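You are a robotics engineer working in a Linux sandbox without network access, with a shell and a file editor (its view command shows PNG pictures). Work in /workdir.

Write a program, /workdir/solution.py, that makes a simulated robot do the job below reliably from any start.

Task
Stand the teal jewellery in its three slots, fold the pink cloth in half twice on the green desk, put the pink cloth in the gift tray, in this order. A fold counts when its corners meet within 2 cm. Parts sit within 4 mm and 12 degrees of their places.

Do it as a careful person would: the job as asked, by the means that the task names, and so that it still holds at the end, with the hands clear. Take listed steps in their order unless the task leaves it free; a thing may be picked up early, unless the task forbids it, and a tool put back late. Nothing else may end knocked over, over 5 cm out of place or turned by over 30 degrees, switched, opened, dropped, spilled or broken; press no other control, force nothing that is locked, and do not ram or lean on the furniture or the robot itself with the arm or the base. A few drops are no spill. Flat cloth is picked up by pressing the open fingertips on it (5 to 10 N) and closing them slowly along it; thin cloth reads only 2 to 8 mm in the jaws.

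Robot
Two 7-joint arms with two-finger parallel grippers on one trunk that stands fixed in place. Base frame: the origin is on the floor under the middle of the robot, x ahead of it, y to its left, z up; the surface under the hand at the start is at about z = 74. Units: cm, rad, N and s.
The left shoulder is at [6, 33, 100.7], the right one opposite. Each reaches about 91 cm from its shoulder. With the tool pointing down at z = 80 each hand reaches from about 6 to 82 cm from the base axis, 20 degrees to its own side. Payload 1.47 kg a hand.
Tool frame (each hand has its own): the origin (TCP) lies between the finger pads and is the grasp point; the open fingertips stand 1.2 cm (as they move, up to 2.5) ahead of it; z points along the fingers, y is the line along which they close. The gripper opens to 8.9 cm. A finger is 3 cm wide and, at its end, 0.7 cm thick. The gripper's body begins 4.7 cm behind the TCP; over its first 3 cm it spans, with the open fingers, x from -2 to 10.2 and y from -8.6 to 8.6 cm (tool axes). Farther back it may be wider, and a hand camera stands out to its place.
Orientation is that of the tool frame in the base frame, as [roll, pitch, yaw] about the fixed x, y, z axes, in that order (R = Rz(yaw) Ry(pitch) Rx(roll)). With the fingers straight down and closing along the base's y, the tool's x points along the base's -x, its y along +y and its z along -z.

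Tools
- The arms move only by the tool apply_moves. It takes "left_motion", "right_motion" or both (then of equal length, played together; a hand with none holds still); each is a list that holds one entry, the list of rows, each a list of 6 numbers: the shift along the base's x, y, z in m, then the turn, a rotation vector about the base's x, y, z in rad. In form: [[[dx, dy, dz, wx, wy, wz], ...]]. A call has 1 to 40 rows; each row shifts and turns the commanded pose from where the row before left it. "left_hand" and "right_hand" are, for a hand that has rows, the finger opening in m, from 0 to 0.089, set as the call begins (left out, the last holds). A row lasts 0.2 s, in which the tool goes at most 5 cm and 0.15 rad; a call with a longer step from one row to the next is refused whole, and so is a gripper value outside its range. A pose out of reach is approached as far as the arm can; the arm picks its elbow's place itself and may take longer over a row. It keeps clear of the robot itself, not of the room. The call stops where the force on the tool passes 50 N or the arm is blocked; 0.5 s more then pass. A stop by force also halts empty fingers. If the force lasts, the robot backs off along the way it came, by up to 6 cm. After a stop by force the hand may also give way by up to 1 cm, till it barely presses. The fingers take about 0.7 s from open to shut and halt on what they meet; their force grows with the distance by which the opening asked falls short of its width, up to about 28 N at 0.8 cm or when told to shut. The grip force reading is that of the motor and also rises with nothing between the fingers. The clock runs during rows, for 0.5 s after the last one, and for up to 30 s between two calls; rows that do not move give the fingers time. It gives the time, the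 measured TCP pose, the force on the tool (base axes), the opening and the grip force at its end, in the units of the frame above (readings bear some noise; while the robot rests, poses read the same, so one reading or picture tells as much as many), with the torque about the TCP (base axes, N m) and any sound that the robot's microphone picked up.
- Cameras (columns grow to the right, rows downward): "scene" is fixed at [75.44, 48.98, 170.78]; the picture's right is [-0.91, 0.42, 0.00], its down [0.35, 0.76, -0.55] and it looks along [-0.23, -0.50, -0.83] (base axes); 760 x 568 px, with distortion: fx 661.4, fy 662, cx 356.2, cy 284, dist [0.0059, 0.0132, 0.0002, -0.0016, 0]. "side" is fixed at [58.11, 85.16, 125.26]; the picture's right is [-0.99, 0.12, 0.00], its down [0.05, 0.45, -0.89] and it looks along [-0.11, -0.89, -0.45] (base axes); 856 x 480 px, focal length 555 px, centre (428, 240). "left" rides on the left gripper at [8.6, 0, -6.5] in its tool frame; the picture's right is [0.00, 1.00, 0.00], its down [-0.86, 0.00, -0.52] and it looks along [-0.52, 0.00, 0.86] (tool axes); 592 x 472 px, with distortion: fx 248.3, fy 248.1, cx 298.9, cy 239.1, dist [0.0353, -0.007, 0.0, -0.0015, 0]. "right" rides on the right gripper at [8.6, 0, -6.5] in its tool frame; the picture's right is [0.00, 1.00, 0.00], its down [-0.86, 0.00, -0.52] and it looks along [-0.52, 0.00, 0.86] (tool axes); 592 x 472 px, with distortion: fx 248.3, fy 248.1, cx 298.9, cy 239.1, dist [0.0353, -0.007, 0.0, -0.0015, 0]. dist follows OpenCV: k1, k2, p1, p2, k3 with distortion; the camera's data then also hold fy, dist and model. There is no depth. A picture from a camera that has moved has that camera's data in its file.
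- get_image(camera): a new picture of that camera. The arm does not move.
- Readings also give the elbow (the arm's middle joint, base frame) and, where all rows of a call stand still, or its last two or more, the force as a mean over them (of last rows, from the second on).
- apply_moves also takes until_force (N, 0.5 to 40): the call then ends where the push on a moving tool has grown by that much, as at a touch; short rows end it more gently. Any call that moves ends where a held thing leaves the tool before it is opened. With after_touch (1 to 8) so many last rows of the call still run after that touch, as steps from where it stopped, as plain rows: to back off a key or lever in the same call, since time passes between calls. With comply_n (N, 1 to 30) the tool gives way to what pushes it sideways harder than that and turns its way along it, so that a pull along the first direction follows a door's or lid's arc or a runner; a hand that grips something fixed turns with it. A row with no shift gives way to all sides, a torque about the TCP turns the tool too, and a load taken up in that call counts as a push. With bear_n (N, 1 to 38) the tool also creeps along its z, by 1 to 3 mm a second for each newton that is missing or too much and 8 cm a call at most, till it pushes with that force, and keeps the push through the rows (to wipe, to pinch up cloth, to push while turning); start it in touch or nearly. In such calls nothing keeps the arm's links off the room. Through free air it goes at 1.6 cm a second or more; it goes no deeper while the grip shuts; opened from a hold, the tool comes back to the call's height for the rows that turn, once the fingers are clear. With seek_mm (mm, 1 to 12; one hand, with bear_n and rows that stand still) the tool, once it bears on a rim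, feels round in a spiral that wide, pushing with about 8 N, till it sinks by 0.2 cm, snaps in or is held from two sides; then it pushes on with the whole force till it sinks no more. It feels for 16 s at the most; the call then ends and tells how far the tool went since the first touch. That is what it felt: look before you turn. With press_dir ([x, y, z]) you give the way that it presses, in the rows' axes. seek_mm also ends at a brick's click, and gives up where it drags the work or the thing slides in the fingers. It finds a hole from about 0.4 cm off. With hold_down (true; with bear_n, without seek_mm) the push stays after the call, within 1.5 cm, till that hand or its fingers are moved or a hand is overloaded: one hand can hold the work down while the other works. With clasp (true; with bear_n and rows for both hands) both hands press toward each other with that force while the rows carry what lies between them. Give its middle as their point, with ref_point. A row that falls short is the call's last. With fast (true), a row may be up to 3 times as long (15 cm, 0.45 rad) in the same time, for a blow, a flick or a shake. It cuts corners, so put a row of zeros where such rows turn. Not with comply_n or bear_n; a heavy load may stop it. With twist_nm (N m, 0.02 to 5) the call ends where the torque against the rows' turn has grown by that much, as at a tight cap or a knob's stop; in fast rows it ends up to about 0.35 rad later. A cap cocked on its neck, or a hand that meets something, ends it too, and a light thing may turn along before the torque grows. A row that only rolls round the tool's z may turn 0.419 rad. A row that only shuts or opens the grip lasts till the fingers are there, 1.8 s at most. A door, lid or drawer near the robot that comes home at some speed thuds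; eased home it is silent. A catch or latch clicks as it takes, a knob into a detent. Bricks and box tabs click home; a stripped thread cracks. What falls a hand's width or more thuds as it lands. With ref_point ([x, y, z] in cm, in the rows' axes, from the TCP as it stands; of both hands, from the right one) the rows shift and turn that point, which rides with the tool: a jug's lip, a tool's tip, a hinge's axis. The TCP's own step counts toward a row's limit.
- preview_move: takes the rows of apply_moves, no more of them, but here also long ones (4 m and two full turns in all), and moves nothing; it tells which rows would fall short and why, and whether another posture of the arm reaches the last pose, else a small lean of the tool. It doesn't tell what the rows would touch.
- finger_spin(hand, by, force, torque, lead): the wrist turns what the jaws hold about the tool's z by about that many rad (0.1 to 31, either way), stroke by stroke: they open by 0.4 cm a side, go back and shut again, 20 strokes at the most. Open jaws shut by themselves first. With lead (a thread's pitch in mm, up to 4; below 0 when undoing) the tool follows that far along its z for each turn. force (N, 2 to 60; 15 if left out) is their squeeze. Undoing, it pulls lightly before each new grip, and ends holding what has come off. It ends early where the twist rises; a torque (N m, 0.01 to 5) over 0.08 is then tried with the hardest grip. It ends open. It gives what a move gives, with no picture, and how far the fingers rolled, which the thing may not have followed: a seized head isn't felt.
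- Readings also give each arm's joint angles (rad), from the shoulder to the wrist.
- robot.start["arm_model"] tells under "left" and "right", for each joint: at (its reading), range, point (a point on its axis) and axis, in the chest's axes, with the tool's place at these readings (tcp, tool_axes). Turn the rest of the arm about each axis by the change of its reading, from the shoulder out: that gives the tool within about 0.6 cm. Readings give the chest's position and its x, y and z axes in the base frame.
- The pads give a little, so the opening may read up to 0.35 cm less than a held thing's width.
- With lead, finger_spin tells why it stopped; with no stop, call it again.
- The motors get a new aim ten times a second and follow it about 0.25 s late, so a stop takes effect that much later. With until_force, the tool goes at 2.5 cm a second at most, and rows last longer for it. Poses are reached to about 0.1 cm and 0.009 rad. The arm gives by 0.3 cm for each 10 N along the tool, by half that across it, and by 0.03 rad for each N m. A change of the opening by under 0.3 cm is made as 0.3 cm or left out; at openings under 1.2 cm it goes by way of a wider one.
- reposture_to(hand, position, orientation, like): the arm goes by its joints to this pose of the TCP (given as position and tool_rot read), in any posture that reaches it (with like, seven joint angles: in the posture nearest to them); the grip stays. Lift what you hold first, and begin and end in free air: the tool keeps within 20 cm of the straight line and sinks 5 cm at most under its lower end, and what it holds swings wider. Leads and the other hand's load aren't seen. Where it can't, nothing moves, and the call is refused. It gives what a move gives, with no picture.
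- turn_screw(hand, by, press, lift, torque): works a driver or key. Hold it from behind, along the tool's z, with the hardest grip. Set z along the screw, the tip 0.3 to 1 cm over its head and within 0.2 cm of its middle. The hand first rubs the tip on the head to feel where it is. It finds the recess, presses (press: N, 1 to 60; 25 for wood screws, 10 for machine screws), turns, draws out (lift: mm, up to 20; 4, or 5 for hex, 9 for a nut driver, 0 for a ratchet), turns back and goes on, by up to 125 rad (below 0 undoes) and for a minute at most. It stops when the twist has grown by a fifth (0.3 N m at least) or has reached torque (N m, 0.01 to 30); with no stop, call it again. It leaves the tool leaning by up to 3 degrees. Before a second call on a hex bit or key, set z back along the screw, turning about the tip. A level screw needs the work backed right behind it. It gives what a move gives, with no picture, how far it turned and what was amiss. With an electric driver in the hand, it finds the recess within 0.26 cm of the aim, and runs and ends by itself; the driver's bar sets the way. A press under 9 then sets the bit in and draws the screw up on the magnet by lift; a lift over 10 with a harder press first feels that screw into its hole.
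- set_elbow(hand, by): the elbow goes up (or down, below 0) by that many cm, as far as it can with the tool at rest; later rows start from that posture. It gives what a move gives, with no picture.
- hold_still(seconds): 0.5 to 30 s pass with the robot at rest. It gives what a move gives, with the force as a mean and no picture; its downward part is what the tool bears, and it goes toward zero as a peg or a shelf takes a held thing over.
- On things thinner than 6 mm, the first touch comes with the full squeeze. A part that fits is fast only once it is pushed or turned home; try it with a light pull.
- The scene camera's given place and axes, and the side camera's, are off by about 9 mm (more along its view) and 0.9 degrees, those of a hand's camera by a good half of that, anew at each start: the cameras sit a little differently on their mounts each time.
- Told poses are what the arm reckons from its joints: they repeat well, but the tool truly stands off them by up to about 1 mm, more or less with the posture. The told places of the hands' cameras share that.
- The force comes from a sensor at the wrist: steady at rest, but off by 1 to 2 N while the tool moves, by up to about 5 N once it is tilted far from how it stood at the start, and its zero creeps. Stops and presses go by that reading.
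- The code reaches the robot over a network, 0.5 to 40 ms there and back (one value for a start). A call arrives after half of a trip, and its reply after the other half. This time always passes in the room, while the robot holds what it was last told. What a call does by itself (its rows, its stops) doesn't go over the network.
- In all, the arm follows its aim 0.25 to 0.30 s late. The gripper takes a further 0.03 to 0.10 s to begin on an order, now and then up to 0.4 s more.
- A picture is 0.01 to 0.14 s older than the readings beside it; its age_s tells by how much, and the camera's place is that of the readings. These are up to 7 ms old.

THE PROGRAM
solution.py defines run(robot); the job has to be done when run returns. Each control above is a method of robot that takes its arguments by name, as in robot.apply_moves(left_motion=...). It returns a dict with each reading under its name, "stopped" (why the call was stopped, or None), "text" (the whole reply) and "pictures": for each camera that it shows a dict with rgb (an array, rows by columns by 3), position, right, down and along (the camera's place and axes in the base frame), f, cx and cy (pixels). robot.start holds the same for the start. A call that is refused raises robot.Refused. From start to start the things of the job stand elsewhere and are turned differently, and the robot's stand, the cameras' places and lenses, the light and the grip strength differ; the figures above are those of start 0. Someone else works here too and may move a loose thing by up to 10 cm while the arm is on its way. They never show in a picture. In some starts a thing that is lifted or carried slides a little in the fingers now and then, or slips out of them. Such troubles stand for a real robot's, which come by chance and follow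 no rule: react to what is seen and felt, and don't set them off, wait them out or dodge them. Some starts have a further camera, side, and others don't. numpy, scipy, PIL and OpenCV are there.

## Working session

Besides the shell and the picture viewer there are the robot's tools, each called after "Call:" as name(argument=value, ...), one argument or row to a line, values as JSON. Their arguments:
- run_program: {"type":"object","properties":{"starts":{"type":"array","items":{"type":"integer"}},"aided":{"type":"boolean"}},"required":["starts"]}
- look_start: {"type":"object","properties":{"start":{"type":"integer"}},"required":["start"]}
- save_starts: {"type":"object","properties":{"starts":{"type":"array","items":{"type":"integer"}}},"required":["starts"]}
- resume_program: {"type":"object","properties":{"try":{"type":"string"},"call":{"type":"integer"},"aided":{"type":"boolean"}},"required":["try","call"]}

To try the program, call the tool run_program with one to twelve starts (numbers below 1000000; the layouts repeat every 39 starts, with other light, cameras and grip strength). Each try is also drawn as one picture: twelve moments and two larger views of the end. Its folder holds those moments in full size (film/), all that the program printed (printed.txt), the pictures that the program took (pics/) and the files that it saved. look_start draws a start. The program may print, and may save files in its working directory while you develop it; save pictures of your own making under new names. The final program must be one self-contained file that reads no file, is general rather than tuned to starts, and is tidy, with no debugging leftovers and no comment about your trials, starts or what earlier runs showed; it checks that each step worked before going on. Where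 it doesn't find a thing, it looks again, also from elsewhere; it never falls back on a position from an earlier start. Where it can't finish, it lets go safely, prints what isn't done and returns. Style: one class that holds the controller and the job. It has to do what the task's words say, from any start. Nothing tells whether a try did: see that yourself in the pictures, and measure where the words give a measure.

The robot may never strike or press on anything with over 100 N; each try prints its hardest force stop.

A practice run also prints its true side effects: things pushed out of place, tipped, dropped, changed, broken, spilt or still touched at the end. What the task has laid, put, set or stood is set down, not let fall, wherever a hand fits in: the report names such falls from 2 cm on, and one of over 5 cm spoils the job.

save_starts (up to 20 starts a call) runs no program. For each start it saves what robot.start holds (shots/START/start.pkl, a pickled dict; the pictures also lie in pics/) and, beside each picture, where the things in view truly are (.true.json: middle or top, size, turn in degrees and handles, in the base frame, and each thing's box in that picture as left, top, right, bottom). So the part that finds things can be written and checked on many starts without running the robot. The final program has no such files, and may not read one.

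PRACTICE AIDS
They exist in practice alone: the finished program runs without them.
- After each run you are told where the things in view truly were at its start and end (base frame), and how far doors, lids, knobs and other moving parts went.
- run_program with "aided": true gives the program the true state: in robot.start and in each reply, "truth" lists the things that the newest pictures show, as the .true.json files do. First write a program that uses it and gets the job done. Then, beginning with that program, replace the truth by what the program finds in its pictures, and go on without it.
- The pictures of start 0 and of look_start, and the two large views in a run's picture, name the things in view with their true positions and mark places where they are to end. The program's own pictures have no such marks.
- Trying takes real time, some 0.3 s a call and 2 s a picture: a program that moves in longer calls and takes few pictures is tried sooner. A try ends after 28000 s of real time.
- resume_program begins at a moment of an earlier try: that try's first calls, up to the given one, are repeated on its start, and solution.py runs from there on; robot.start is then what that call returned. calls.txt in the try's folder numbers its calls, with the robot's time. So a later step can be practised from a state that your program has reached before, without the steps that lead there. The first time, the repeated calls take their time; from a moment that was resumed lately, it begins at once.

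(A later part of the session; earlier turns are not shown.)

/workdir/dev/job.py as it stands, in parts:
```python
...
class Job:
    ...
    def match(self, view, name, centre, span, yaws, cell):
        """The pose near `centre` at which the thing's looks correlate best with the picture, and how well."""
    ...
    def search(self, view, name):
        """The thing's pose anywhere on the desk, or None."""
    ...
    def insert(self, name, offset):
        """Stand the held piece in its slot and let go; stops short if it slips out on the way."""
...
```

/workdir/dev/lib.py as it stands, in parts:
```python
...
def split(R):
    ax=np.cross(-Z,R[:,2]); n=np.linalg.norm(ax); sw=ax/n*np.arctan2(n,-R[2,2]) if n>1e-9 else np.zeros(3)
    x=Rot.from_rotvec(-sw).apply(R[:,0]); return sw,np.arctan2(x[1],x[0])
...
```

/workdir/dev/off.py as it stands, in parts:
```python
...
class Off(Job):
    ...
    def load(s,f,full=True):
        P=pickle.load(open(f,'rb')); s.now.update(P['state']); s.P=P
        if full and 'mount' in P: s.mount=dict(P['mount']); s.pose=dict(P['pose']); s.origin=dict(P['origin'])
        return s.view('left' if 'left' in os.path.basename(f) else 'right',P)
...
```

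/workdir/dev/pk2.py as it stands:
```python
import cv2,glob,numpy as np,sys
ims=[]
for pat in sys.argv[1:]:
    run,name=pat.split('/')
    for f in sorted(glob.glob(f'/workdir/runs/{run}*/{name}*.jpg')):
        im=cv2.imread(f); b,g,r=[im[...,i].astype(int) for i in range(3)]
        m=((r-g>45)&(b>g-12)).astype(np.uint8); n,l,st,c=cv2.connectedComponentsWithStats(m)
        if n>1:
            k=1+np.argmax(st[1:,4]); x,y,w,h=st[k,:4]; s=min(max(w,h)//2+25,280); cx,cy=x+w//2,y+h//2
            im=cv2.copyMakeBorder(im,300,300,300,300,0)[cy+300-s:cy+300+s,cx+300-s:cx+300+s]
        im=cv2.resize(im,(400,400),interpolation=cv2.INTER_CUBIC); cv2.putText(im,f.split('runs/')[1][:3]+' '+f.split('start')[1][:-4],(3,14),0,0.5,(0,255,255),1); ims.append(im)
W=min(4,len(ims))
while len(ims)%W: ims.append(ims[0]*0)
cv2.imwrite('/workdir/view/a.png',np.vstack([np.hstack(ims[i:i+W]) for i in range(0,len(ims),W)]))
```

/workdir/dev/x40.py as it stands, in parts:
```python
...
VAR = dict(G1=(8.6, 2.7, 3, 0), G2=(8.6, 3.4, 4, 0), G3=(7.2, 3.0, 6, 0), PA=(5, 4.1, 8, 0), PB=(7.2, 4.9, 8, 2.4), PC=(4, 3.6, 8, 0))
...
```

```bash
cd /workdir/dev; python3 t_f3.py 124 | cut -c1-230 | sed 's/laid x.*| x/x/'; cat > t_cg2.py <<'E'
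import sys,glob,re,numpy as np,ast
np.set_printoptions(precision=1,suppress=True,linewidth=200,sign=' ',floatmode='fixed')
d=np.array([1,1,0])/2**.5; n=np.array([-1,1,0])/2**.5
def g(C): return '%4.1f'%np.linalg.norm(C[:,None]-C,axis=2).max()
for run in sorted(glob.glob(f'/workdir/runs/{sys.argv[1]}*')):
    L=[l for l in open(run+'/log.txt') if not l.startswith('   ')]; st=None
    for l in L:
        if ' VAR ' in l: var=l.split()[-1]
        m=re.search(r'R (even_up|pack) (begin|end)',l)
        if m and m[2]=='begin': st=m[1]; k=0; out=f'{run[-3:]} {var} {st[0]} {g(top)} |'; det=''
        elif m: st=None; print(out,det)
        if ' TOP ' in l: top=np.array(ast.literal_eval(re.search(r'\[\[.*?\]\]',l)[0]))
        if st and 'PINCH' in l: out+=' w'+l.split()[-1]
        if st and 'peek' in l:
            C=np.array(ast.literal_eval(re.search(r'\[\[.*?\]\]',l)[0])); k+=1; out+=' '+g(C)
            h=re.findall(r'\[([-\d. ]+)\]',l)
            if h and k==1: f=np.array(h[-1].split(),float)[:3]; X=C-f; det+=f'a{X@d} c{X@n} z{X[:,2]}'
E
python3 t_cg2.py 124
```

```text
124 562 [ 0  3  2  1] sh -0.3 F1 far [ 0.4  0.2] near [ 0.0  0.4] | hang y [ 0.6  0.3  0.2 -1.1] z [-2.6  0.7  1.1  0.7] | x [-2.3  0.7  1.0  0.8] y [ 0.6  0.3  0.2 -1.1]
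124 565 [ 3  2  1  0] sh -0.7 F1 far [-0.3  0.5] near [-0.5  0.4] | hang y [ 1.4 -0.8 -0.8  0.2] z [-1.1  0.1  2.1 -1.0] | x [-0.9 -0.3  1.9 -0.5] y [ 1.3 -0.5 -1.2  0.3]
124 570 [ 0  3  2  1] sh  0.7 F1 far [ 0.8  0.0] near [ 0.5  0.6] | hang y [ 1.1  0.5 -0.5 -1.0] z [-2.3  0.6  1.0  0.6] | x [-2.2  0.3  0.8  1.1] y [ 0.9  0.4 -0.1 -1.0]
124 574 [ 1  0  3  2] sh -1.0 F1 far [-0.4  0.5] near [-1.0  0.2] | hang y [ 2.8 -1.6 -2.0  0.7] z [-1.5  0.4  2.5 -1.3] | x [-1.1  0.2  2.0 -1.0] y [ 2.4 -1.3 -1.7  0.7]
124 577 [ 0  3  2  1] sh -0.5 F1 far [-0.1  0.3] near [-0.2  0.3] | hang y [-0.4  1.5 -0.6 -0.5] z [-0.5 -0.2  1.3 -0.6] | x [-0.2 -0.6  1.0 -0.3] y [-0.5  1.4 -0.3 -0.6]
124 581 [ 1  2  3  0] sh -0.3 F1 far [-0.6  1.3] near [-0.6  0.8] | hang y [ 1.2  1.1  0.2 -2.5] z [-2.1  0.3  1.2  0.6] | x [-2.2 -0.4  1.1  1.4] y [ 1.3  1.0 -0.2 -2.1]
124 601 [ 0  3  2  1] sh  0.0 F1 far [ 0.0  0.4] near [ 0.7  0.4] | hang y [ 0.8 -0.1 -0.7 -0.1] z [-1.3  0.7  0.6 -0.1] | x [-1.0  0.4  0.2  0.4] y [ 1.0 -0.2 -0.6 -0.1]
124 604 [ 1  0  3  2] sh -0.8 F1 far [-0.7  0.5] near [-0.7  0.3] | hang y [ 0.9 -0.1 -1.0  0.2] z [-0.4 -0.6  1.6 -0.6] | x [-0.1 -0.7  0.8 -0.2] y [ 0.7 -0.3 -0.6  0.1]
124 613 [ 3  2  1  0] sh  0.5 F1 far [ 0.5  0.4] near [ 0.1  0.6] | hang y [ 1.8  0.3 -0.1 -2.1] z [-1.6 -0.7 -0.6  2.9] | x [-0.5 -2.2 -2.4  5.1] y [ 0.6  0.8  0.6 -2.0]
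124 616 [ 2  1  0  3] sh -0.4 F1 far [ 0.2  0.6] near [-0.1  0.4] | hang y [ 1.2 -0.3 -0.8 -0.0] z [-1.2  0.3  0.8  0.1] | x [-1.0  0.0  0.3  0.5] y [ 0.8 -0.1 -0.3 -0.3]
mean [-1.1 -0.3  0.7  0.7  0.9  0.1 -0.4 -0.6 -0.0  0.5 -0.2  0.4  1.1  0.1 -0.6 -0.6 -1.5  0.2  1.2  0.1]
sd   [ 0.8  0.8  1.2  1.6  0.7  0.8  0.6  0.9  0.5  0.3  0.5  0.2  0.8  0.8  0.6  1.0  0.7  0.5  0.8  1.1]
562 G3 e  3.5 | w1.01  3.5 27.2 14.9 15.9 15.8 a[-1.5 -0.5  0.2  0.4] c[-0.3 -0.4 -0.4 -0.3] z[ 1.8 -1.6  1.6  1.3]
565 G1 e  3.8 | w0.36  2.1  2.2  2.1  1.8  3.2 a[-0.0 -0.2 -1.1  0.2] c[-0.0 -0.2 -0.2  0.1] z[ 1.5  2.6  1.9  0.6]
565 PC e  3.2 | w0.17  3.0 16.9 10.0 11.4 11.5 a[-1.9 -3.1 -3.6 -1.0] c[-0.7 -0.9 -0.4  1.1] z[-1.9 -1.1 -1.7 -1.8]
570 G2 e  3.9 | w0.32  2.7  2.7  2.5  3.2  3.5 a[-2.2 -1.0 -0.5 -0.1] c[-0.1 -0.0 -0.1  0.1] z[ 0.9  0.3  2.4  2.5]
570 PB e  3.5 | w0.38  3.3  3.2  3.3  2.8  3.3 a[-3.9 -2.7 -1.8 -1.7] c[-1.1 -0.6 -0.2 -0.1] z[ 1.5 -1.1  2.0  2.0]
570 PA e  3.3 | w0.32  3.6 19.8  7.1  7.4  7.6 a[-3.2 -2.7 -1.2 -1.2] c[-1.3 -1.3 -0.2 -0.2] z[ 0.6 -1.9  1.2  1.1]
574 G3 e  5.1 | w0.29  1.7  1.6  1.7  3.2  4.3 a[-1.0  0.2 -0.1 -0.1] c[ 0.1  0.3  0.1  0.1] z[ 1.3  0.1  1.1  0.7]
574 PA e  4.3 | w0.29  3.5 19.6  4.4  4.7  4.7 a[-2.5 -0.6 -1.2 -2.3] c[ 0.3  2.3  2.3  0.1] z[ 0.6 -1.5 -1.4  0.5]
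574 PC e  4.7 | w0.19  4.9 20.4  3.2  3.1  3.4 a[-2.5  2.0  1.5 -2.0] c[-0.2  0.9  0.2 -0.8] z[-0.1 -1.8 -1.6 -0.8]
574 G1 e  3.4 | w0.29  2.9  2.9  2.9  3.0  3.2 a[-1.2  1.5  1.1 -0.7] c[-0.3  0.7  0.5 -0.1] z[ 1.0  0.6  0.4  2.0]
574 PB p  3.2 | w0.48  3.7  3.8  3.8  3.8  3.8 a[-4.1 -1.0 -1.5 -2.5] c[ 0.2  0.2  0.1 -0.0] z[ 0.3 -0.2  0.6  3.2]
577 G1 e  2.4 | w0.4  3.0  3.0  3.1  2.9  3.6 a[-1.3 -2.1  0.5 -1.1] c[ 0.1 -0.3 -0.1 -0.0] z[ 2.2 -0.1  1.1  2.7]
577 PA e  3.6 | w0.68  3.4 20.4  5.8  6.6  6.7 a[-4.3 -4.1 -1.1 -2.2] c[-0.2 -1.1 -0.4 -0.1] z[-1.2 -1.9 -0.3  0.6]
581 G3 e  5.1 | w0.28  4.9 20.8 13.7 16.1 16.8 a[ 0.6  0.6  0.7  2.5] c[-0.1  0.1  0.0 -0.8] z[ 0.1 -0.0  1.4  4.4]
601 G1 e  2.1 | w0.32  2.6  2.6  2.7  2.2  1.4 a[ 0.6 -0.4 -0.9 -0.3] c[ 0.2  0.2  0.1  0.1] z[ 2.0 -0.4  2.2  1.8]
601 PC e  1.4 | w0.2  3.0 18.8  9.2  9.0  9.4 a[-1.8 -2.2 -2.8 -2.0] c[ 0.8  1.0  0.6 -1.0] z[-0.7 -1.9  0.5 -1.9]
604 G1 e  1.6 | w0.32  2.1  2.1  2.1  2.3  1.3 a[-1.5 -1.4 -1.6  0.1] c[-0.1 -0.0 -0.1  0.1] z[ 2.8  1.2  1.0  2.2]
604 PA e  1.3 | w0.32  3.7 22.7  6.0  4.6  4.6 a[-4.4 -4.4 -4.4 -3.2] c[-0.3  0.4 -0.4 -0.5] z[ 0.9 -1.9 -1.9  1.5]
604 PB e  4.6 | w0.39  3.9  4.3  4.2  4.6  5.2 a[-2.3 -3.6 -3.6 -2.3] c[-0.3 -1.0 -0.3 -0.3] z[ 0.4  0.8 -1.3  2.4]
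604 G1 e  5.2 | w0.44  1.1  1.1  1.1  2.6  3.1 a[-1.1 -1.2 -1.5 -1.2] c[-0.0 -0.0 -0.1  0.1] z[ 0.2  1.0  1.2  1.2]
604 PC p  3.1 | w0.21  3.4 22.7 23.2 22.7 22.9 a[-1.4 -2.4 -2.4 -2.2] c[ 2.4 -0.0 -0.9  0.9] z[-1.8 -1.9 -1.9 -1.4]
616 G3 e  1.9 | w0.37  4.3 21.1  7.8  6.9  6.7 a[-2.2 -1.6 -2.2 -1.9] c[ 0.0  0.1  0.2  1.3] z[ 2.1  1.9  1.7 -2.0]
```

```bash
cd /workdir/dev; cat > t_mesh.py <<'E'
import glob,pickle,numpy as np
from scipy.ndimage import gaussian_filter1d as G
import sys
sys.path.insert(0,'.')
P=[];
for f in glob.glob('/workdir/runs/12[0-4]*/c*_top.pkl'):
    d=pickle.load(open(f,'rb')); o=d['outline']; C=d['corners']
    if o is None or len(C)<4: continue
    o=o[:,:2]; idx=[np.argmin(np.linalg.norm(o-c[:2],axis=1)) for c in C]; ok=[np.linalg.norm(o[i]-c[:2])<0.6 for i,c in zip(idx,C)]
    for a in range(4):
        b=(a+1)%4
        if not(ok[a] and ok[b]): continue
        for i,k in ((idx[a],idx[b]),(idx[b],idx[a])):
            n=(k-i)%len(o)
            if 27.5<n*0.2<30.3:
                h=np.roll(o,-i,0)[:n+1]; t=np.unwrap(np.arctan2(*np.diff(G(h,1.2,axis=0,mode='nearest'),axis=0).T)); c=np.abs(np.diff(t))
                P.append(np.interp(np.linspace(0,1,147),np.linspace(1/n,1-1/n,len(c)),np.minimum(c,0.12)))
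P=np.array(P); m=P.mean(0); print(len(P)); x=np.linspace(0,1,147); s=slice(8,-8); m0=(m-G(m,8))[s]
print({n:round(1e4*float((m0*np.cos(2*np.pi*n*x[s])).mean()),1) for n in range(6,26)})
E
python3 t_mesh.py; grep -n "def regrip" -A28 old_cloth_120.py | head -5; grep -n "    def " old_cloth_120.py | tail -14; python3 pk2.py 124_start562/p001 124_start577/p02[5-9] 124_start604/p02[68]
```

```text
600
{6: 7.9, 7: 6.0, 8: 1.8, 9: 2.7, 10: 0.2, 11: 0.4, 12: 0.5, 13: -1.0, 14: -1.4, 15: -3.7, 16: -4.2, 17: -4.4, 18: -2.8, 19: -1.6, 20: 2.3, 21: 2.1, 22: 2.1, 23: 2.2, 24: 1.4, 25: 1.9}
341:    def spread(self, outline, held=(), stalls=0):
366:    def pull_apart(self, ends, by):
379:    def square_up(self, outline):
399:    def shown(outline):
402:    def flatten(self, outline):
419:    def draw_down(self, approach, paths):
427:    def brush_off(self, hands, beyond):
433:    def plan_across(self, corners, grips):
441:    def first_fold(self, corners):
454:    def second_fold(self, corners):
472:    def plan_packing(self):
488:    def pack(self):
497:    def packed(self):
511:    def fold_and_pack(self):
```

View /workdir/view/a.png

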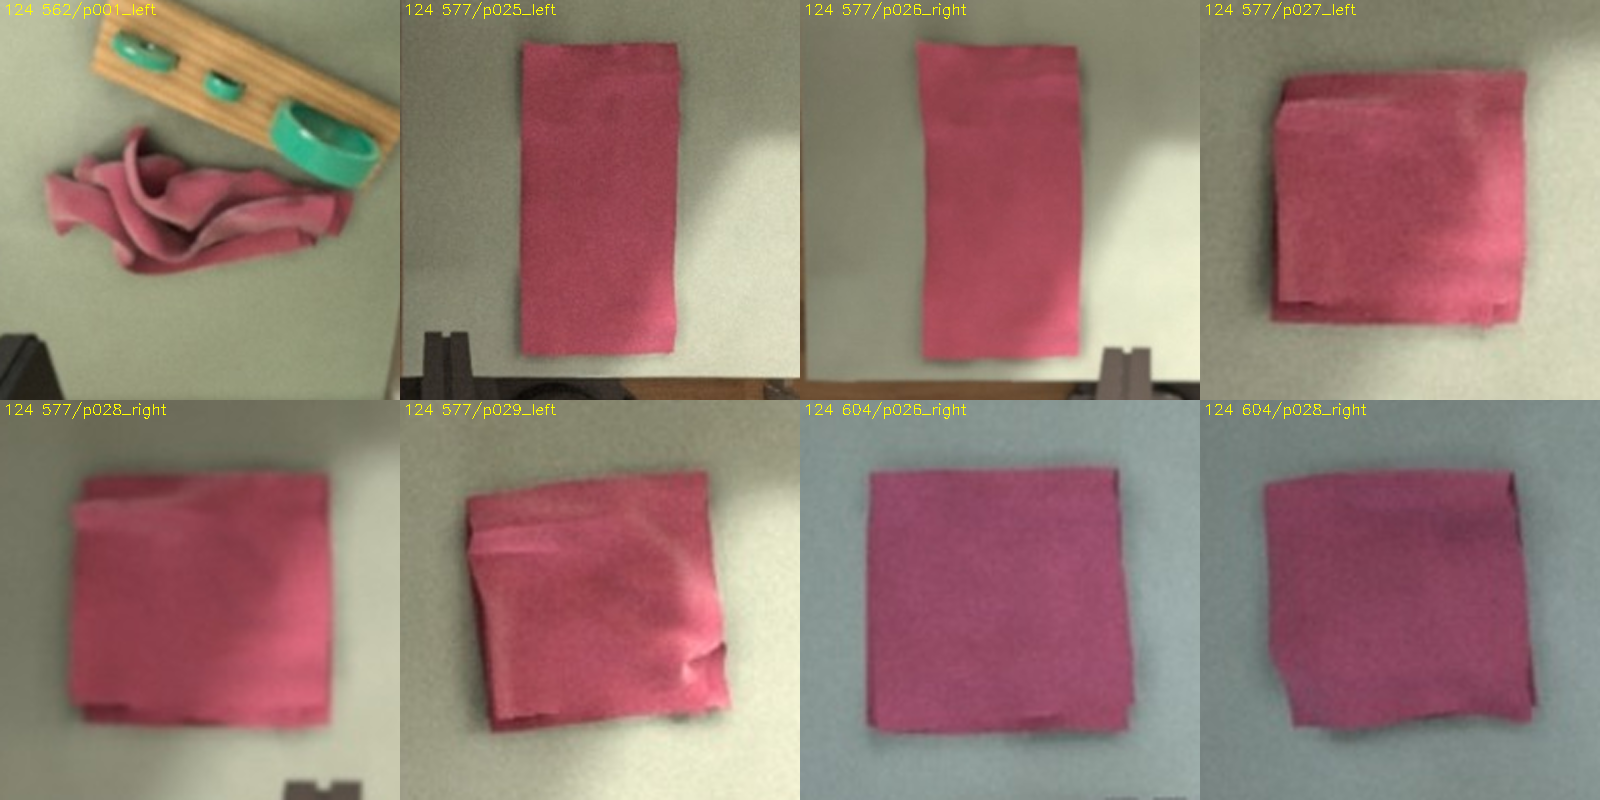

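```bash
cd /workdir/dev; cat > t_f4.py <<'E'
import sys,glob,re,numpy as np,ast
from scipy.spatial.transform import Rotation
np.set_printoptions(precision=1,suppress=True,linewidth=200,sign=' ',floatmode='fixed')
R=[]
for run in sorted(sum((glob.glob(f'/workdir/runs/{a}*') for a in sys.argv[1:]),[])):
    try: L=open(run+'/log.txt').read().split('\n')
    except: continue
    o=None; st=None; last={}
    for l in L:
        m=re.match(r'\s+[\d.]+ #\d+ apply (\w) n\d+ \[(.*?)\] F \[(.*?)\] w ([\d.]+)',l)
        if m:
            p=np.array(m[2].split(),float); w=float(m[4]); last[m[1]]=(p,w,np.array(m[3].split(),float)); continue
        if ' TOP ' in l and '[[' in l: top=np.array(ast.literal_eval(re.search(r'\[\[.*?\]\]',l)[0]))
        if 'first_fold begin' in l: o=np.argsort((np.arctan2(*(top-top.mean(0))[:,1::-1].T)-np.pi/2)%(2*np.pi))
        if 'second_fold begin' in l and o is not None: f1=top[o]; st=1
        if st==1 and 'rock' in l and 'end' in l: P=dict(last); st=2
        if st==2 and ' peek ' in l:
            C=np.array(ast.literal_eval(re.search(r'\[\[.*?\]\]',l)[0]))[o]; h=re.findall(r'\[([-\d. ]+)\]',l); st=None
            if len(h)<2: continue
            fr=np.array(h[-1].split(),float)[:3]; fl=np.array(h[-2].split(),float)[:3]
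            ax=(f1[0]+f1[3]-f1[1]-f1[2]); ax[2]=0; ax/=np.linalg.norm(ax); ay=np.cross([0,0,1],ax)
            for nm,(a,b) in (('A',(0,1)),('B',(3,2))):
                d=(P['r'][0]-(f1[a]+f1[b])/2)@ax; dl=(P['l'][0]-f1.mean(0))@ax
                R.append((d,f"{run[-12:-9]} {run[-3:]} {nm} {'even' if o[0]%2==0 else 'odd '} w{P['r'][1]:.1f} d{d:5.2f} dl{dl:5.2f} v{(P['r'][0]-(f1[a]+f1[b])/2)@ay:4.1f} len{np.linalg.norm(f1[a]-f1[b]):5.1f} far {np.linalg.norm(C[a]-fr):4.1f} near {np.linalg.norm(C[b]-fr):4.1f} | y {C[a,1]-fr[1]:4.1f} {C[b,1]-fr[1]:4.1f} | F {P['r'][2][2]:.0f}"))
for r in sorted(R): print(r[1])
E
python3 t_f4.py 119 120 121 122 123 124
```

```text
124 574 B odd  w7.3 d-0.86 dl 0.07 v 2.5 len 29.0 far 13.0 near 10.1 | y -0.8 -3.5 | F 8
123 542 B odd  w7.0 d-0.63 dl-0.05 v 2.9 len 28.7 far 12.7 near 11.5 | y -3.4 -2.1 | F 8
124 565 B odd  w7.3 d-0.61 dl-0.03 v 2.9 len 29.3 far 12.1 near  9.7 | y -3.0 -4.1 | F 8
124 601 A even w7.3 d-0.60 dl 0.05 v 2.0 len 28.7 far 13.1 near 11.3 | y -1.0 -1.9 | F 8
124 562 A even w7.3 d-0.59 dl-0.28 v 2.2 len 29.4 far 15.0 near 11.9 | y -1.8 -2.1 | F 8
123 520 A even w7.3 d-0.59 dl 0.19 v 3.2 len 29.5 far 13.4 near 12.2 | y -4.2 -3.6 | F 8
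124 577 B even w7.3 d-0.56 dl-0.08 v 2.4 len 29.1 far 12.0 near 10.2 | y -2.4 -2.5 | F 8
124 604 B odd  w7.3 d-0.52 dl 0.09 v 2.8 len 29.0 far 12.1 near 10.4 | y -2.5 -3.7 | F 8
124 577 A even w7.3 d-0.42 dl-0.08 v 2.1 len 29.2 far 11.9 near 11.5 | y -2.3 -0.4 | F 8
124 562 B even w7.3 d-0.40 dl-0.28 v 2.5 len 29.0 far 12.1 near 11.5 | y -3.5 -2.2 | F 8
124 581 B odd  w7.3 d-0.36 dl 0.22 v 3.3 len 28.4 far 12.0 near 10.8 | y -3.7 -0.9 | F 8
124 616 A even w7.3 d-0.35 dl-0.06 v 2.1 len 29.2 far 13.0 near 11.8 | y -0.5 -2.0 | F 8
124 616 B even w7.3 d-0.30 dl-0.06 v 2.6 len 28.9 far 11.8 near 11.4 | y -1.7 -2.5 | F 8
120 469 A even w7.3 d-0.30 dl 0.10 v 2.2 len 29.5 far 13.2 near 11.7 | y -0.3 -1.3 | F 8
120 481 A even w7.3 d-0.28 dl 0.75 v 2.8 len 29.3 far 13.5 near 13.0 | y -0.8 -0.5 | F 8
124 601 B even w7.3 d-0.25 dl 0.05 v 2.4 len 29.4 far 12.1 near 11.5 | y -1.9 -2.5 | F 8
124 565 A odd  w7.3 d-0.21 dl-0.03 v 2.4 len 29.5 far 12.0 near 11.4 | y -1.9 -4.0 | F 8
120 492 A even w7.3 d-0.19 dl 0.16 v 2.5 len 29.6 far 13.0 near 11.7 | y -2.0 -1.9 | F 8
123 535 B odd  w7.3 d-0.18 dl 0.02 v 2.6 len 29.1 far 12.1 near 11.6 | y -3.1 -2.2 | F 8
124 574 A odd  w7.3 d-0.16 dl 0.07 v 2.1 len 29.6 far 13.2 near 11.8 | y  1.3 -3.1 | F 8
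123 523 B odd  w7.3 d-0.15 dl 0.02 v 2.5 len 29.4 far 12.1 near 11.4 | y -2.1 -0.2 | F 7
123 531 A even w7.3 d-0.13 dl 0.42 v 2.4 len 29.5 far 14.6 near 11.9 | y  0.3 -2.1 | F 8
120 495 A even w7.3 d-0.08 dl 0.14 v 2.1 len 29.5 far 11.8 near 11.5 | y -1.5 -0.6 | F 8
124 570 A even w7.3 d-0.06 dl 0.11 v 2.3 len 29.4 far 14.6 near 11.8 | y -0.5 -1.1 | F 8
123 512 B odd  w7.2 d-0.05 dl 0.02 v 2.6 len 29.3 far 12.2 near 11.8 | y -2.8 -1.7 | F 9
123 518 B odd  w7.3 d-0.04 dl 0.21 v 2.4 len 29.2 far 12.1 near 11.7 | y -1.8 -1.6 | F 8
123 538 A even w7.3 d 0.02 dl 0.26 v 2.5 len 29.4 far 11.9 near 11.6 | y -1.2 -2.4 | F 8
123 526 B odd  w7.3 d 0.05 dl 0.35 v 2.5 len 29.2 far 12.0 near 11.7 | y -1.9 -2.0 | F 8
120 479 A even w7.3 d 0.06 dl 0.65 v 1.6 len 29.1 far 12.5 near 11.9 | y  1.1 -1.3 | F 7
123 538 B even w7.3 d 0.07 dl 0.26 v 2.6 len 29.3 far 11.7 near 11.6 | y -0.5 -2.5 | F 8
124 613 A odd  w7.3 d 0.08 dl 0.07 v 2.1 len 29.4 far 12.6 near 11.8 | y -0.8 -2.3 | F 8
120 464 B odd  w7.3 d 0.11 dl 0.08 v 3.0 len 29.1 far 11.3 near 12.1 | y -5.0 -2.8 | F 7
120 483 B odd  w7.1 d 0.11 dl 0.26 v 2.5 len 29.1 far 11.9 near 11.8 | y -1.4 -1.6 | F 8
120 491 B odd  w7.3 d 0.13 dl 0.25 v 2.3 len 29.4 far 12.1 near 10.7 | y -2.3 -2.0 | F 8
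120 464 A odd  w7.3 d 0.15 dl 0.08 v 2.3 len 29.4 far 12.2 near 12.0 | y -3.8 -1.5 | F 7
120 495 B even w7.3 d 0.16 dl 0.14 v 2.4 len 29.2 far 11.6 near 11.6 | y -1.9 -1.4 | F 8
124 604 A odd  w7.3 d 0.18 dl 0.09 v 2.3 len 29.0 far 11.7 near 12.3 | y -1.8 -2.8 | F 8
120 473 B odd  w7.3 d 0.27 dl 0.32 v 2.7 len 29.2 far 11.5 near 11.3 | y -2.0 -0.2 | F 8
120 483 A odd  w7.1 d 0.27 dl 0.26 v 2.1 len 29.4 far 11.9 near 12.9 | y -1.5 -0.1 | F 8
123 523 A odd  w7.3 d 0.30 dl 0.02 v 2.1 len 29.5 far 12.0 near 12.8 | y -1.4  0.8 | F 7
123 535 A odd  w7.3 d 0.32 dl 0.02 v 2.4 len 29.7 far 12.1 near 13.0 | y -2.6 -1.4 | F 8
120 491 A odd  w7.3 d 0.33 dl 0.25 v 2.3 len 29.4 far 12.1 near 12.2 | y -1.7 -0.5 | F 8
124 581 A odd  w7.3 d 0.34 dl 0.22 v 2.3 len 28.3 far 13.9 near 11.5 | y  0.1 -0.1 | F 8
124 613 B odd  w7.3 d 0.37 dl 0.07 v 2.6 len 29.0 far  9.3 near 11.8 | y -4.7 -2.7 | F 8
123 512 A odd  w7.2 d 0.39 dl 0.02 v 2.1 len 29.4 far 12.0 near 13.3 | y -2.4 -0.5 | F 9
120 469 B even w7.3 d 0.40 dl 0.10 v 2.6 len 29.3 far 12.0 near 11.7 | y -0.9 -2.6 | F 8
123 526 A odd  w7.3 d 0.50 dl 0.35 v 1.5 len 29.1 far 11.8 near 13.3 | y -0.2 -0.6 | F 8
124 570 B even w7.3 d 0.59 dl 0.11 v 2.6 len 29.1 far 11.9 near 11.5 | y -2.6 -2.1 | F 8
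120 492 B even w7.3 d 0.62 dl 0.16 v 3.0 len 29.4 far 12.0 near 11.6 | y -2.5 -2.9 | F 8
120 479 B even w7.3 d 0.63 dl 0.65 v 2.6 len 29.1 far 11.9 near 11.8 | y -1.3 -1.7 | F 7
123 542 A odd  w7.0 d 0.64 dl-0.05 v 2.5 len 29.5 far 12.0 near 12.2 | y -2.0 -2.5 | F 8
123 531 B even w7.3 d 0.77 dl 0.42 v 2.7 len 29.1 far 11.6 near 11.8 | y -1.4 -2.8 | F 8
120 481 B even w7.3 d 0.86 dl 0.75 v 3.3 len 28.8 far 11.3 near 11.9 | y -1.5 -3.3 | F 8
123 518 A odd  w7.3 d 0.86 dl 0.21 v 2.0 len 29.4 far 11.7 near 13.5 | y -1.1 -0.1 | F 8
120 473 A odd  w7.3 d 0.86 dl 0.32 v 2.0 len 28.4 far 12.0 near 12.8 | y -0.5  0.7 | F 8
123 520 B even w7.3 d 0.91 dl 0.19 v 3.3 len 29.0 far 12.6 near 12.3 | y -3.6 -3.2 | F 8
```

```bash
cd /workdir/dev; python3 - <<'E'
import glob,re
for run in sorted(glob.glob('/workdir/runs/1[01]*')+glob.glob('/workdir/runs/09*')+glob.glob('/workdir/runs/12[0-2]*')):
    try: L=open(run+'/log.txt').read().split('\n')
    except: continue
    ws=[]; last=None
    for l in L:
        m=re.match(r'\s+[\d.]+ #\d+ apply r n\d+ .*? w ([\d.]+)',l)
        if m: last=float(m[1])
        if 'rock' in l and 'end' in l and last and last>4.9: ws.append(round(last,1))
    if ws: 
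        p=open(run+'/printed.txt').read().strip().replace('\n',' ')
        print(run[14:],ws,p[-70:])
E
sed -n 454,496p old_cloth_120.py
```

```text
118_start327 [5.2] 
120_start464 [7.3, 7.3] 1 .89 .9 s-2.2 .99 .99 .99 s0.4 F1H=1.6 .49 F2=3.3 .23 x P=1.8 .26 x |
120_start469 [7.3, 7.3]  1.0 s0.6 S0.2 .89 .99 1.0 s0.5 F1H=0.9 .51 F2=2.8 .24 x P=3.1 .28 x |
120_start473 [7.3, 7.3] rror(f"the {name} was not found") RuntimeError: the tray was not found
120_start479 [7.0, 7.0, 7.3] .99 s0.0 H0.3 .77 .99 1.01 s0.3 F1H=1.9 .51 F2=2.3 .24 x P=2.3 .26 x |
120_start481 [7.3]  .96 .97 .98 s0.7 F1S=1.4 .49 x F2=3.4 .22 x P=4.3 .28 x | .21 .29 .29
120_start483 [7.3, 7.1] .22 .54 .67 .69 .96 .99 .99 s0.2 F1H=0.7 .5 F2=2.3 .23 x P=2.4 .26 x |
120_start491 [7.0, 7.3] 99 s-0.2 S0.3 .88 1.0 1.0 s-0.2 F1S=0.3 .48 F2=2.3 .24 x P=2.6 .29 x |
120_start492 [7.3, 7.3] 1 s0.5 .95 .99 1.0 1.0 1.0 s0.3 F1H=1.3 .51 F2=1.5 .24 x P=4.4 .28 x |
120_start495 [7.3] .9 .88 .88 s0.6 .87 1.0 1.0 s0.1 F1S=0.5 .5 F2=1.5 .23 x P=1.9 .27 x |
121_start327 [7.3, 5.1]                          ~~~~~~~~~~~~~~~~^^^^^^^^^^ KeyError: 'centre'
122_start327 [7.3] 7, -0.8], [-0.2, 0.9], [1.3, 0.1]] z [1.6 1.7 1.  0.5] max 2.2 top 3.8
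    def second_fold(self, corners):
        """Lift the strip by the middles of its long sides and draw it over the desk's front edge, doubled.

        The right hand keeps hold, as the layers could not be picked up together again.
        """
        poses = (self.plan_across(corners, [(2, 1, -0.37), (2.4, -1, 0)])
                 or self.plan_across(corners, [(2, 1, 0), (2.4, -1, -0.37)]))
        self.locate("tray", "right")
        if poses and self.pinch(poses, self.V['w2'], 8, narrow=self.V['n2']) == list(SIDE):
            edge = at((self.bench()[0], self.free_from() + 13), DESK_Z)
            stations = [(edge + [ahead, 0, height], 0) for ahead, height in self.V['path2']]
            self.draw_down(*self.pair_paths(stations, self.V['t2'], self.V['s2']))
            self.grip(["left"], 2.3)
            self.go("left", *((self.position("left") + step, None) for step in ([0, 4, 4], [0, 12, 14])), step=1.8)
        elif poses:
            self.withdraw(SIDE)
        return bool(poses)

    def plan_packing(self):
        """The tool path that lands the hanging cloth beside the tray and draws it over the rim, and the way that it goes."""
        tray, plans = self.pose["tray"], []
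        for way, side in product(tray[2] + [0, np.pi], (1, -1)):
            frame, facing = (*place(tray, COMPARTMENT)[:2], way), way + side * (np.pi / 2 + self.V['yaw'])
            swings = [np.radians(lean) * unit(facing) - np.radians(trail) * unit(way) for *_, trail, lean in self.V['path3']]
            path = [self.leaning("right", place(frame, (gone, side * aside, DESK_Z + height)), facing, swing=swing)
                    for (gone, aside, height, *_), swing in zip(self.V['path3'], swings)]
            strain = max(np.linalg.norm(np.cross(UP, swing_and_facing(axes)[0]) - swing) for (_, axes), swing in zip(path, swings))
            spare = min(self.spare("right", *pose, 2.3) for pose in path)
            landing = self.ground(None, place(frame, np.mgrid[-26:-11:2, -7:8:2, 0:1].reshape(3, -1).T))
            twist = abs(wrap(facing - bearing("right", path[-1][0])))
            plans.append((min(spare, 1) - 2 * strain - (landing > DESK_Z).any() - twist / 20, path, way))
        self.note("plan", np.array([p[0] for p in plans]))
        return max(plans, key=lambda plan: plan[0])[1:]

    def pack(self):
        """Lift the folded cloth by the end of its last crease and draw it into the compartment."""
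        here, facing, (path, way) = self.fingertips("right"), swing_and_facing(self.axes("right"))[1], self.plan_packing()
        approach = [self.leaning("right", at(here + [-back, 0, 0], DESK_Z + height), facing, swing=lean * unit(facing))
                    for back, height, lean in ((2, 9, 0.17), (6, 22, 0.5), (6, 29, 0.5))]
        approach += [(path[0][0] + 7 * UP, path[0][1]), path[0]]
        self.draw_down({"right": approach}, {"right": path[1:]})
        self.brush_off(["right"], self.V['b3'] * unit(way))
```

```bash
cd /workdir/dev; ls ../runs | sed -n '/^09[0-9]/,$p' | cut -c1-3 | uniq -c | awk '{printf "%s:%s ",$2,$1}'; echo; for r in ../runs/1[01][0-9]_start327 ../runs/09*_start327; do [ -f $r/log.txt ] && echo "$(basename $r | cut -c1-3) $(grep -a -m1 -o "{'.*}" $r/log.txt | cut -c1-170) | $(grep -a -m1 ' shut ' $r/log.txt | cut -c12-60) | $(head -c 130 $r/printed.txt | tr '\n' ' ')"; done; nproc; free -g | head -2; python3 -c "import mujoco; print(mujoco.__version__)"
```

```text
090:1 091:1 092:1 093:1 094:1 095:1 096:1 097:1 098:1 099:1 100:1 101:1 102:1 103:1 104:1 105:1 106:1 107:1 108:1 109:12 110:1 111:1 112:1 113:1 114:1 115:12 116:1 117:1 118:1 119:12 120:12 121:1 122:1 123:12 124:12 
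104  | hut 2.17 2.2 |  neat 0 True [-0.  -0.  -0.7 -0.4] [0.5 0.5 0.6 0.4] first_fold #20 True [[-0.2, -1.0], [-0.2, 1.6]] tamp #28  [[-0.2, -1.2], [-0.
105  |  |   pressed [[0.0, 1.6], [-0.3, 1.7]] mid [47.12 11.08] top 1.0   dragged [[0.0, 1.8], [-0.3, 1.7]] mid [47.23 15.02] top 1.0 {'spot
106  |  |   pressed [[0.1, 1.1], [-0.3, 1.7]] mid [47.  10.9] top 2.2   dragged [[0.1, 1.0], [-0.2, 1.7]] mid [47.08 14.62] top 2.2 {'spots'
107  | shut 2.17 2.2 |  neat 0 True [-0.  -0.2 -0.8 -0.5] [0.5 0.5 0.5 0.4] stretch #15  [28.9, 29.4, 29.4, 29.0, 41.8, 40.7]  neat 0 True [-0.5 -0.4 -0.
108  | shut 2.2 2.06 |  neat 0 True [-0.  -0.2 -0.8 -0.5] [0.5 0.5 0.5 0.4] stretch #27  [28.7, 29.1, 29.2, 28.9, 41.5, 40.5]  neat 0 True [-0.4 -0.3 -0.
110  |  | B0.3 0.26 0.26 0.26 
111  |  | B0.3 B0.5 B2.4 
112  |  | press [ 0.   0.1 -0.  -0. ] 7.31 3.3 75.98 8.4 top 76.1 233.9 4.5/8 [1.4 1.6 1.1 1.1] 4.55 1.2 76.57 9.2 top 76.5 235.6 2.4/8 [2.4
113  |  | K0.3 
114  |  | ready 237.2 [2.3 2.5 2.4 2.4] 2.27/0.1 2.31/0.0 2.7 shut 242.8 [3.  3.2 3.1 3.2] 0.38/4.7 0.35/10.1 2.6 ['clock: 242.8', "left joi
116  | shut 1.4 1.36 | 0.97 1.0 1.0 1.01 s-0.1 M2.2 .88 1.0 1.0 s-0.1 F1M=3.5 .52 x .52 
117  |  | free | l F [0. 0. 0.] Tx 0.000 tilt -0.0016 | r F [0. 0. 0.] Tx 0.000 tilt 0.0016 free | l F [-0.2  0.3 -0.4] Tx 0.049 tilt -0.001
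118  | shut 1.29 1.44 | 
2
               total        used        free      shared  buff/cache   available
Mem:               3           0           3           0           0           3
3.10.0
```

```bash
cd /workdir/dev; head -c 900 ../runs/112*/printed.txt; echo; head -c 500 ../runs/114*/printed.txt; echo; grep -a -A14 "second_fold begin" ../runs/124_start570/log.txt | tail -1 | cut -c1-100; grep -a -A40 "second_fold begin" ../runs/124_start570/log.txt | grep -a -E "apply|rock|shut" | sed 's/q \[.*//' | tail -24 | cut -c1-120
```

```text
press [ 0.   0.1 -0.  -0. ] 7.31 3.3 75.98 8.4 top 76.1 233.9
4.5/8 [1.4 1.6 1.1 1.1] 4.55 1.2 76.57 9.2 top 76.5 235.6
2.4/8 [2.4 2.5 2.2 2.3] 2.42 0.4 76.72 8.1 top 77.2 237.0
None/1 [2.3 2.5 2.3 2.3] 2.42 0.5 76.73 2.8 top 77.1 238.3
1.4/0 [2.8 3.  2.8 2.9] 1.4 0.4 76.73 2.9 top 77.3 239.3
0.8/0 [3.  3.2 3.  3. ] 0.84 0.6 76.72 2.9 top 77.3 240.4
0/0 [3.  3.2 3.  3.1] 0.35 18.1 76.7 2.8 top 77.2 241.4
lift [3.8 4.1 4.  4.1] 0.35 18.2 79.59 0.2 top 80.2 242.7
shut [3.8 4.1 4.  4.1] 0.35 18.6 79.69 0.2 top 80.2 243.9

ready 237.2 [2.3 2.5 2.4 2.4] 2.27/0.1 2.31/0.0 2.7
shut 242.8 [3.  3.2 3.1 3.2] 0.38/4.7 0.35/10.1 2.6
['clock: 242.8', "left joints allow a turn about the tool's z of: [5.411, -1.92]", "right joints allow a turn about the tool's z of: [1.047, -6.109]"]
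hold 243.8 [3.  3.2 3.1 3.2] 0.38/3.9 0.35/10.3 2.5
hold 244.8 [3.  3.2 3.1 3.2] 0.38/4.2 0.35/10.1 2.6
hold 245.9 [3.  3.2 3.1 3.2] 0.38/4.2 0.35/10.2 2.5
hold 246.9 [3.  3.2 3.1 3.2] 0.38/4.5 0.35/10.0 2.6
lift 248.1 [3.7 4.  3.9 4. ] 0.38/3.7
    263.2 #139 apply l n3 [51.75 17.13 76.28] F [-1.   0.   8.2] w 7.3 2.2 q [ 0.38  0.39 -0.14  2.2
    263.2 #139 apply r n3 [51.94  7.52 75.91] F [ 0.6 -0.1  7.8] w 7.3 2.0 
 263.2 #139 rock [ 0.17 -0.01]
    264.4 #140 apply l n3 [51.78 17.12 76.28] F [-0.5  0.   7.9] w 7.3 1.6 
    264.4 #140 apply r n3 [51.94  7.52 75.91] F [0.6 0.  7.6] w 7.3 1.6 
 264.4 #140 rock [-0.02 -0.01]
    265.5 #141 apply l n3 [51.79 17.12 76.27] F [-0.8  0.1  8. ] w 7.3 2.8 
    265.5 #141 apply r n3 [51.94  7.52 75.91] F [0.7 0.  7.9] w 7.3 2.6 
 265.5 #141 rock [-0.02 -0.03] end
    267.5 #142 apply l n1 [51.73 17.05 76.94] F [-1.2 -0.6  9. ] w 2.3 1.9 
    267.5 #142 apply r n1 [51.89  7.66 76.66] F [-0.4  0.6  9.3] w 2.27 1.4 
 267.5 #142 shut 2.3 2.27
    268.7 #143 apply l n3 [51.59 17.15 76.96] F [ 0.4 -0.2  0.5] w 2.24 0.4 
    268.7 #143 apply r n3 [51.83  7.47 76.67] F [0.1 1.4 3.1] w 2.24 0.5 
    270.2 #144 apply l n1 [51.6  17.12 76.96] F [ 0.1 -0.8  2.3] w 1.31 2.4 
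    270.2 #144 apply r n1 [51.84  7.46 76.67] F [-0.2  0.8  3.1] w 1.25 0.5 
    271.1 #145 apply l n1 [51.61 17.1  76.95] F [ 0.3 -0.6  2.2] w 0.99 7.9 
    271.1 #145 apply r n1 [51.85  7.42 76.65] F [-0.2  1.1  2.8] w 0.7 1.1 
    272.3 #146 apply l n1 [51.6  17.1  76.99] F [-0.1 -1.5  2.3] w 0.38 14.3 
    272.3 #146 apply r n1 [51.79  7.39 76.61] F [-0.1  2.1  2.1] w 0.29 19.7 
    273.5 #147 apply l n3 [51.63 17.17 79.26] F [ 0.3 -1.8  0.1] w 0.32 24.2 
    273.5 #147 apply r n3 [51.72  7.38 78.89] F [ 0.2  1.7 -0.3] w 0.29 19.6 
    278.6 #148 apply l n22 [29.76  0.4  92.  ] F [ 0.2 -1.6 -0.5] w 0.29 24.0 
    278.6 #148 apply r n22 [29.82 -9.4  91.57] F [-0.2  1.6  0.3] w 0.29 19.6 
    283.9 #150 apply l n19 [53.74  0.51 77.73] F [ 0.1 -2.3  0.6] w 0.32 23.7 
```

```bash
cd /workdir/dev; cat > t_sq.py <<'E'
import sys,glob,re,numpy as np,ast
np.set_printoptions(precision=1,suppress=True,linewidth=200,sign=' ',floatmode='fixed')
def sk(top):
    o=np.argsort((np.arctan2(*(top-top.mean(0))[:,1::-1].T)-np.pi/2)%(2*np.pi)); f=top[o]; return np.linalg.norm(f[0]-f[2])-np.linalg.norm(f[1]-f[3]), o[0]%2, np.linalg.norm(f-np.roll(f,-1,0),axis=1), np.linalg.norm(f[0]-f[2]),np.linalg.norm(f[1]-f[3])
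E=[]
for run in sorted(sum((glob.glob(f'/workdir/runs/{a}*') for a in sys.argv[1:]),[])):
    L=[l for l in open(run+'/log.txt') if not l.startswith('   ')]; pend=None
    for l in L:
        if ' TOP ' in l and '[[' in l:
            top=np.array(ast.literal_eval(re.search(r'\[\[.*?\]\]',l)[0]))
            if pend: s=sk(top); print(pend,f'-> {s[0]:5.1f}',s[2],np.array(s[3:])); pend=None
        if ' square ' in l:
            s=sk(top); m=re.search(r'square (\S+)',l); 
            try: E.append(float(m[1])-s[0])
            except: pass
            if '(3, 1)' in l or '(0, 2)' in l: pend=f"{run[-12:-9]} {run[-3:]} par{s[1]} seen {m[1]} true {s[0]:5.1f} {s[2]} {np.array(s[3:])}"
E=np.array(E); print(len(E),np.median(E),np.percentile(np.abs(E),[50,90]))
E
python3 t_sq.py 123 124; grep -a -h -o "S0\.[0-9] [.0-9 ]* s-\?[0-9.]*" ../runs/120*/printed.txt | head -3; cat ../runs/119*/printed.txt | cut -c1-150
```

```text
123 512 par1 seen -1.43 true  -1.1 [ 29.1  29.5  29.0  28.6] [ 40.6  41.6] ->  -0.6 [ 29.0  29.3  29.4  28.8] [ 40.9  41.5]
123 535 par1 seen -1.61 true  -1.6 [ 29.1  29.3  28.9  29.2] [ 40.4  42.0] ->  -1.1 [ 29.2  29.4  29.3  29.5] [ 40.9  42.1]
123 542 par1 seen -1.61 true  -1.6 [ 28.7  28.4  28.7  29.2] [ 39.8  41.5] ->  -1.2 [ 29.0  28.5  28.8  29.3] [ 40.2  41.5]
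124 574 par1 seen -1.41 true  -1.5 [ 29.1  29.3  28.8  29.6] [ 40.5  42.1] ->  -1.5 [ 29.3  29.2  28.8  29.6] [ 40.6  42.1]
47 0.039413828445582055 [ 0.2  0.5]
S0.2 .89 .99 1.0 s0.5
S0.4 .89 .99 s0.0
S0.3 .88 1.0 1.0 s-0.2
Traceback (most recent call last):
  File "solution.py", line 1650, in run
    try: MAIN(job)
         ~~~~^^^^^
  File "solution.py", line 1698, in MAIN
    if j.now['clock'] > 1 and v.get('one'): trial(j, look(), v['one']); return
                              ^
UnboundLocalError: cannot access local variable 'v' where it is not associated with a value

Traceback (most recent call last):
  File "solution.py", line 1650, in run
    try: MAIN(job)
         ~~~~^^^^^
  File "solution.py", line 1698, in MAIN
    if j.now['clock'] > 1 and v.get('one'): trial(j, look(), v['one']); return
                              ^
UnboundLocalError: cannot access local variable 'v' where it is not associated with a value

Traceback (most recent call last):
  File "solution.py", line 1650, in run
    try: MAIN(job)
         ~~~~^^^^^
  File "solution.py", line 1698, in MAIN
    if j.now['clock'] > 1 and v.get('one'): trial(j, look(), v['one']); return
                              ^
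UnboundLocalError: cannot access local variable 'v' where it is not associated with a value

Traceback (most recent call last):
  File "solution.py", line 1650, in run
    try: MAIN(job)
         ~~~~^^^^^
  File "solution.py", line 1698, in MAIN
    if j.now['clock'] > 1 and v.get('one'): trial(j, look(), v['one']); return
                              ^
UnboundLocalError: cannot access local variable 'v' where it is not associated with a value

Traceback (most recent call last):
  File "solution.py", line 1650, in run
    try: MAIN(job)
         ~~~~^^^^^
  File "solution.py", line 1698, in MAIN
    if j.now['clock'] > 1 and v.get('one'): trial(j, look(), v['one']); return
                              ^
UnboundLocalError: cannot access local variable 'v' where it is not associated with a value

Traceback (most recent call last):
  File "solution.py", line 1650, in run
    try: MAIN(job)
         ~~~~^^^^^
  File "solution.py", line 1698, in MAIN
    if j.now['clock'] > 1 and v.get('one'): trial(j, look(), v['one']); return
                              ^
UnboundLocalError: cannot access local variable 'v' where it is not associated with a value

Traceback (most recent call last):
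  File "solution.py", line 1650, in run
    try: MAIN(job)
         ~~~~^^^^^
  File "solution.py", line 1698, in MAIN
    if j.now['clock'] > 1 and v.get('one'): trial(j, look(), v['one']); return
                              ^
UnboundLocalError: cannot access local variable 'v' where it is not associated with a value

Traceback (most recent call last):
  File "solution.py", line 1650, in run
    try: MAIN(job)
         ~~~~^^^^^
  File "solution.py", line 1698, in MAIN
    if j.now['clock'] > 1 and v.get('one'): trial(j, look(), v['one']); return
                              ^
UnboundLocalError: cannot access local variable 'v' where it is not associated with a value

Traceback (most recent call last):
  File "solution.py", line 1650, in run
    try: MAIN(job)
         ~~~~^^^^^
  File "solution.py", line 1698, in MAIN
    if j.now['clock'] > 1 and v.get('one'): trial(j, look(), v['one']); return
                              ^
UnboundLocalError: cannot access local variable 'v' where it is not associated with a value

Traceback (most recent call last):
  File "solution.py", line 1650, in run
    try: MAIN(job)
         ~~~~^^^^^
  File "solution.py", line 1698, in MAIN
    if j.now['clock'] > 1 and v.get('one'): trial(j, look(), v['one']); return
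                              ^
UnboundLocalError: cannot access local variable 'v' where it is not associated with a value

Traceback (most recent call last):
  File "solution.py", line 1650, in run
    try: MAIN(job)
         ~~~~^^^^^
  File "solution.py", line 1698, in MAIN
    if j.now['clock'] > 1 and v.get('one'): trial(j, look(), v['one']); return
                              ^
UnboundLocalError: cannot access local variable 'v' where it is not associated with a value

Traceback (most recent call last):
  File "solution.py", line 1650, in run
    try: MAIN(job)
         ~~~~^^^^^
  File "solution.py", line 1698, in MAIN
    if j.now['clock'] > 1 and v.get('one'): trial(j, look(), v['one']); return
                              ^
UnboundLocalError: cannot access local variable 'v' where it is not associated with a value
```

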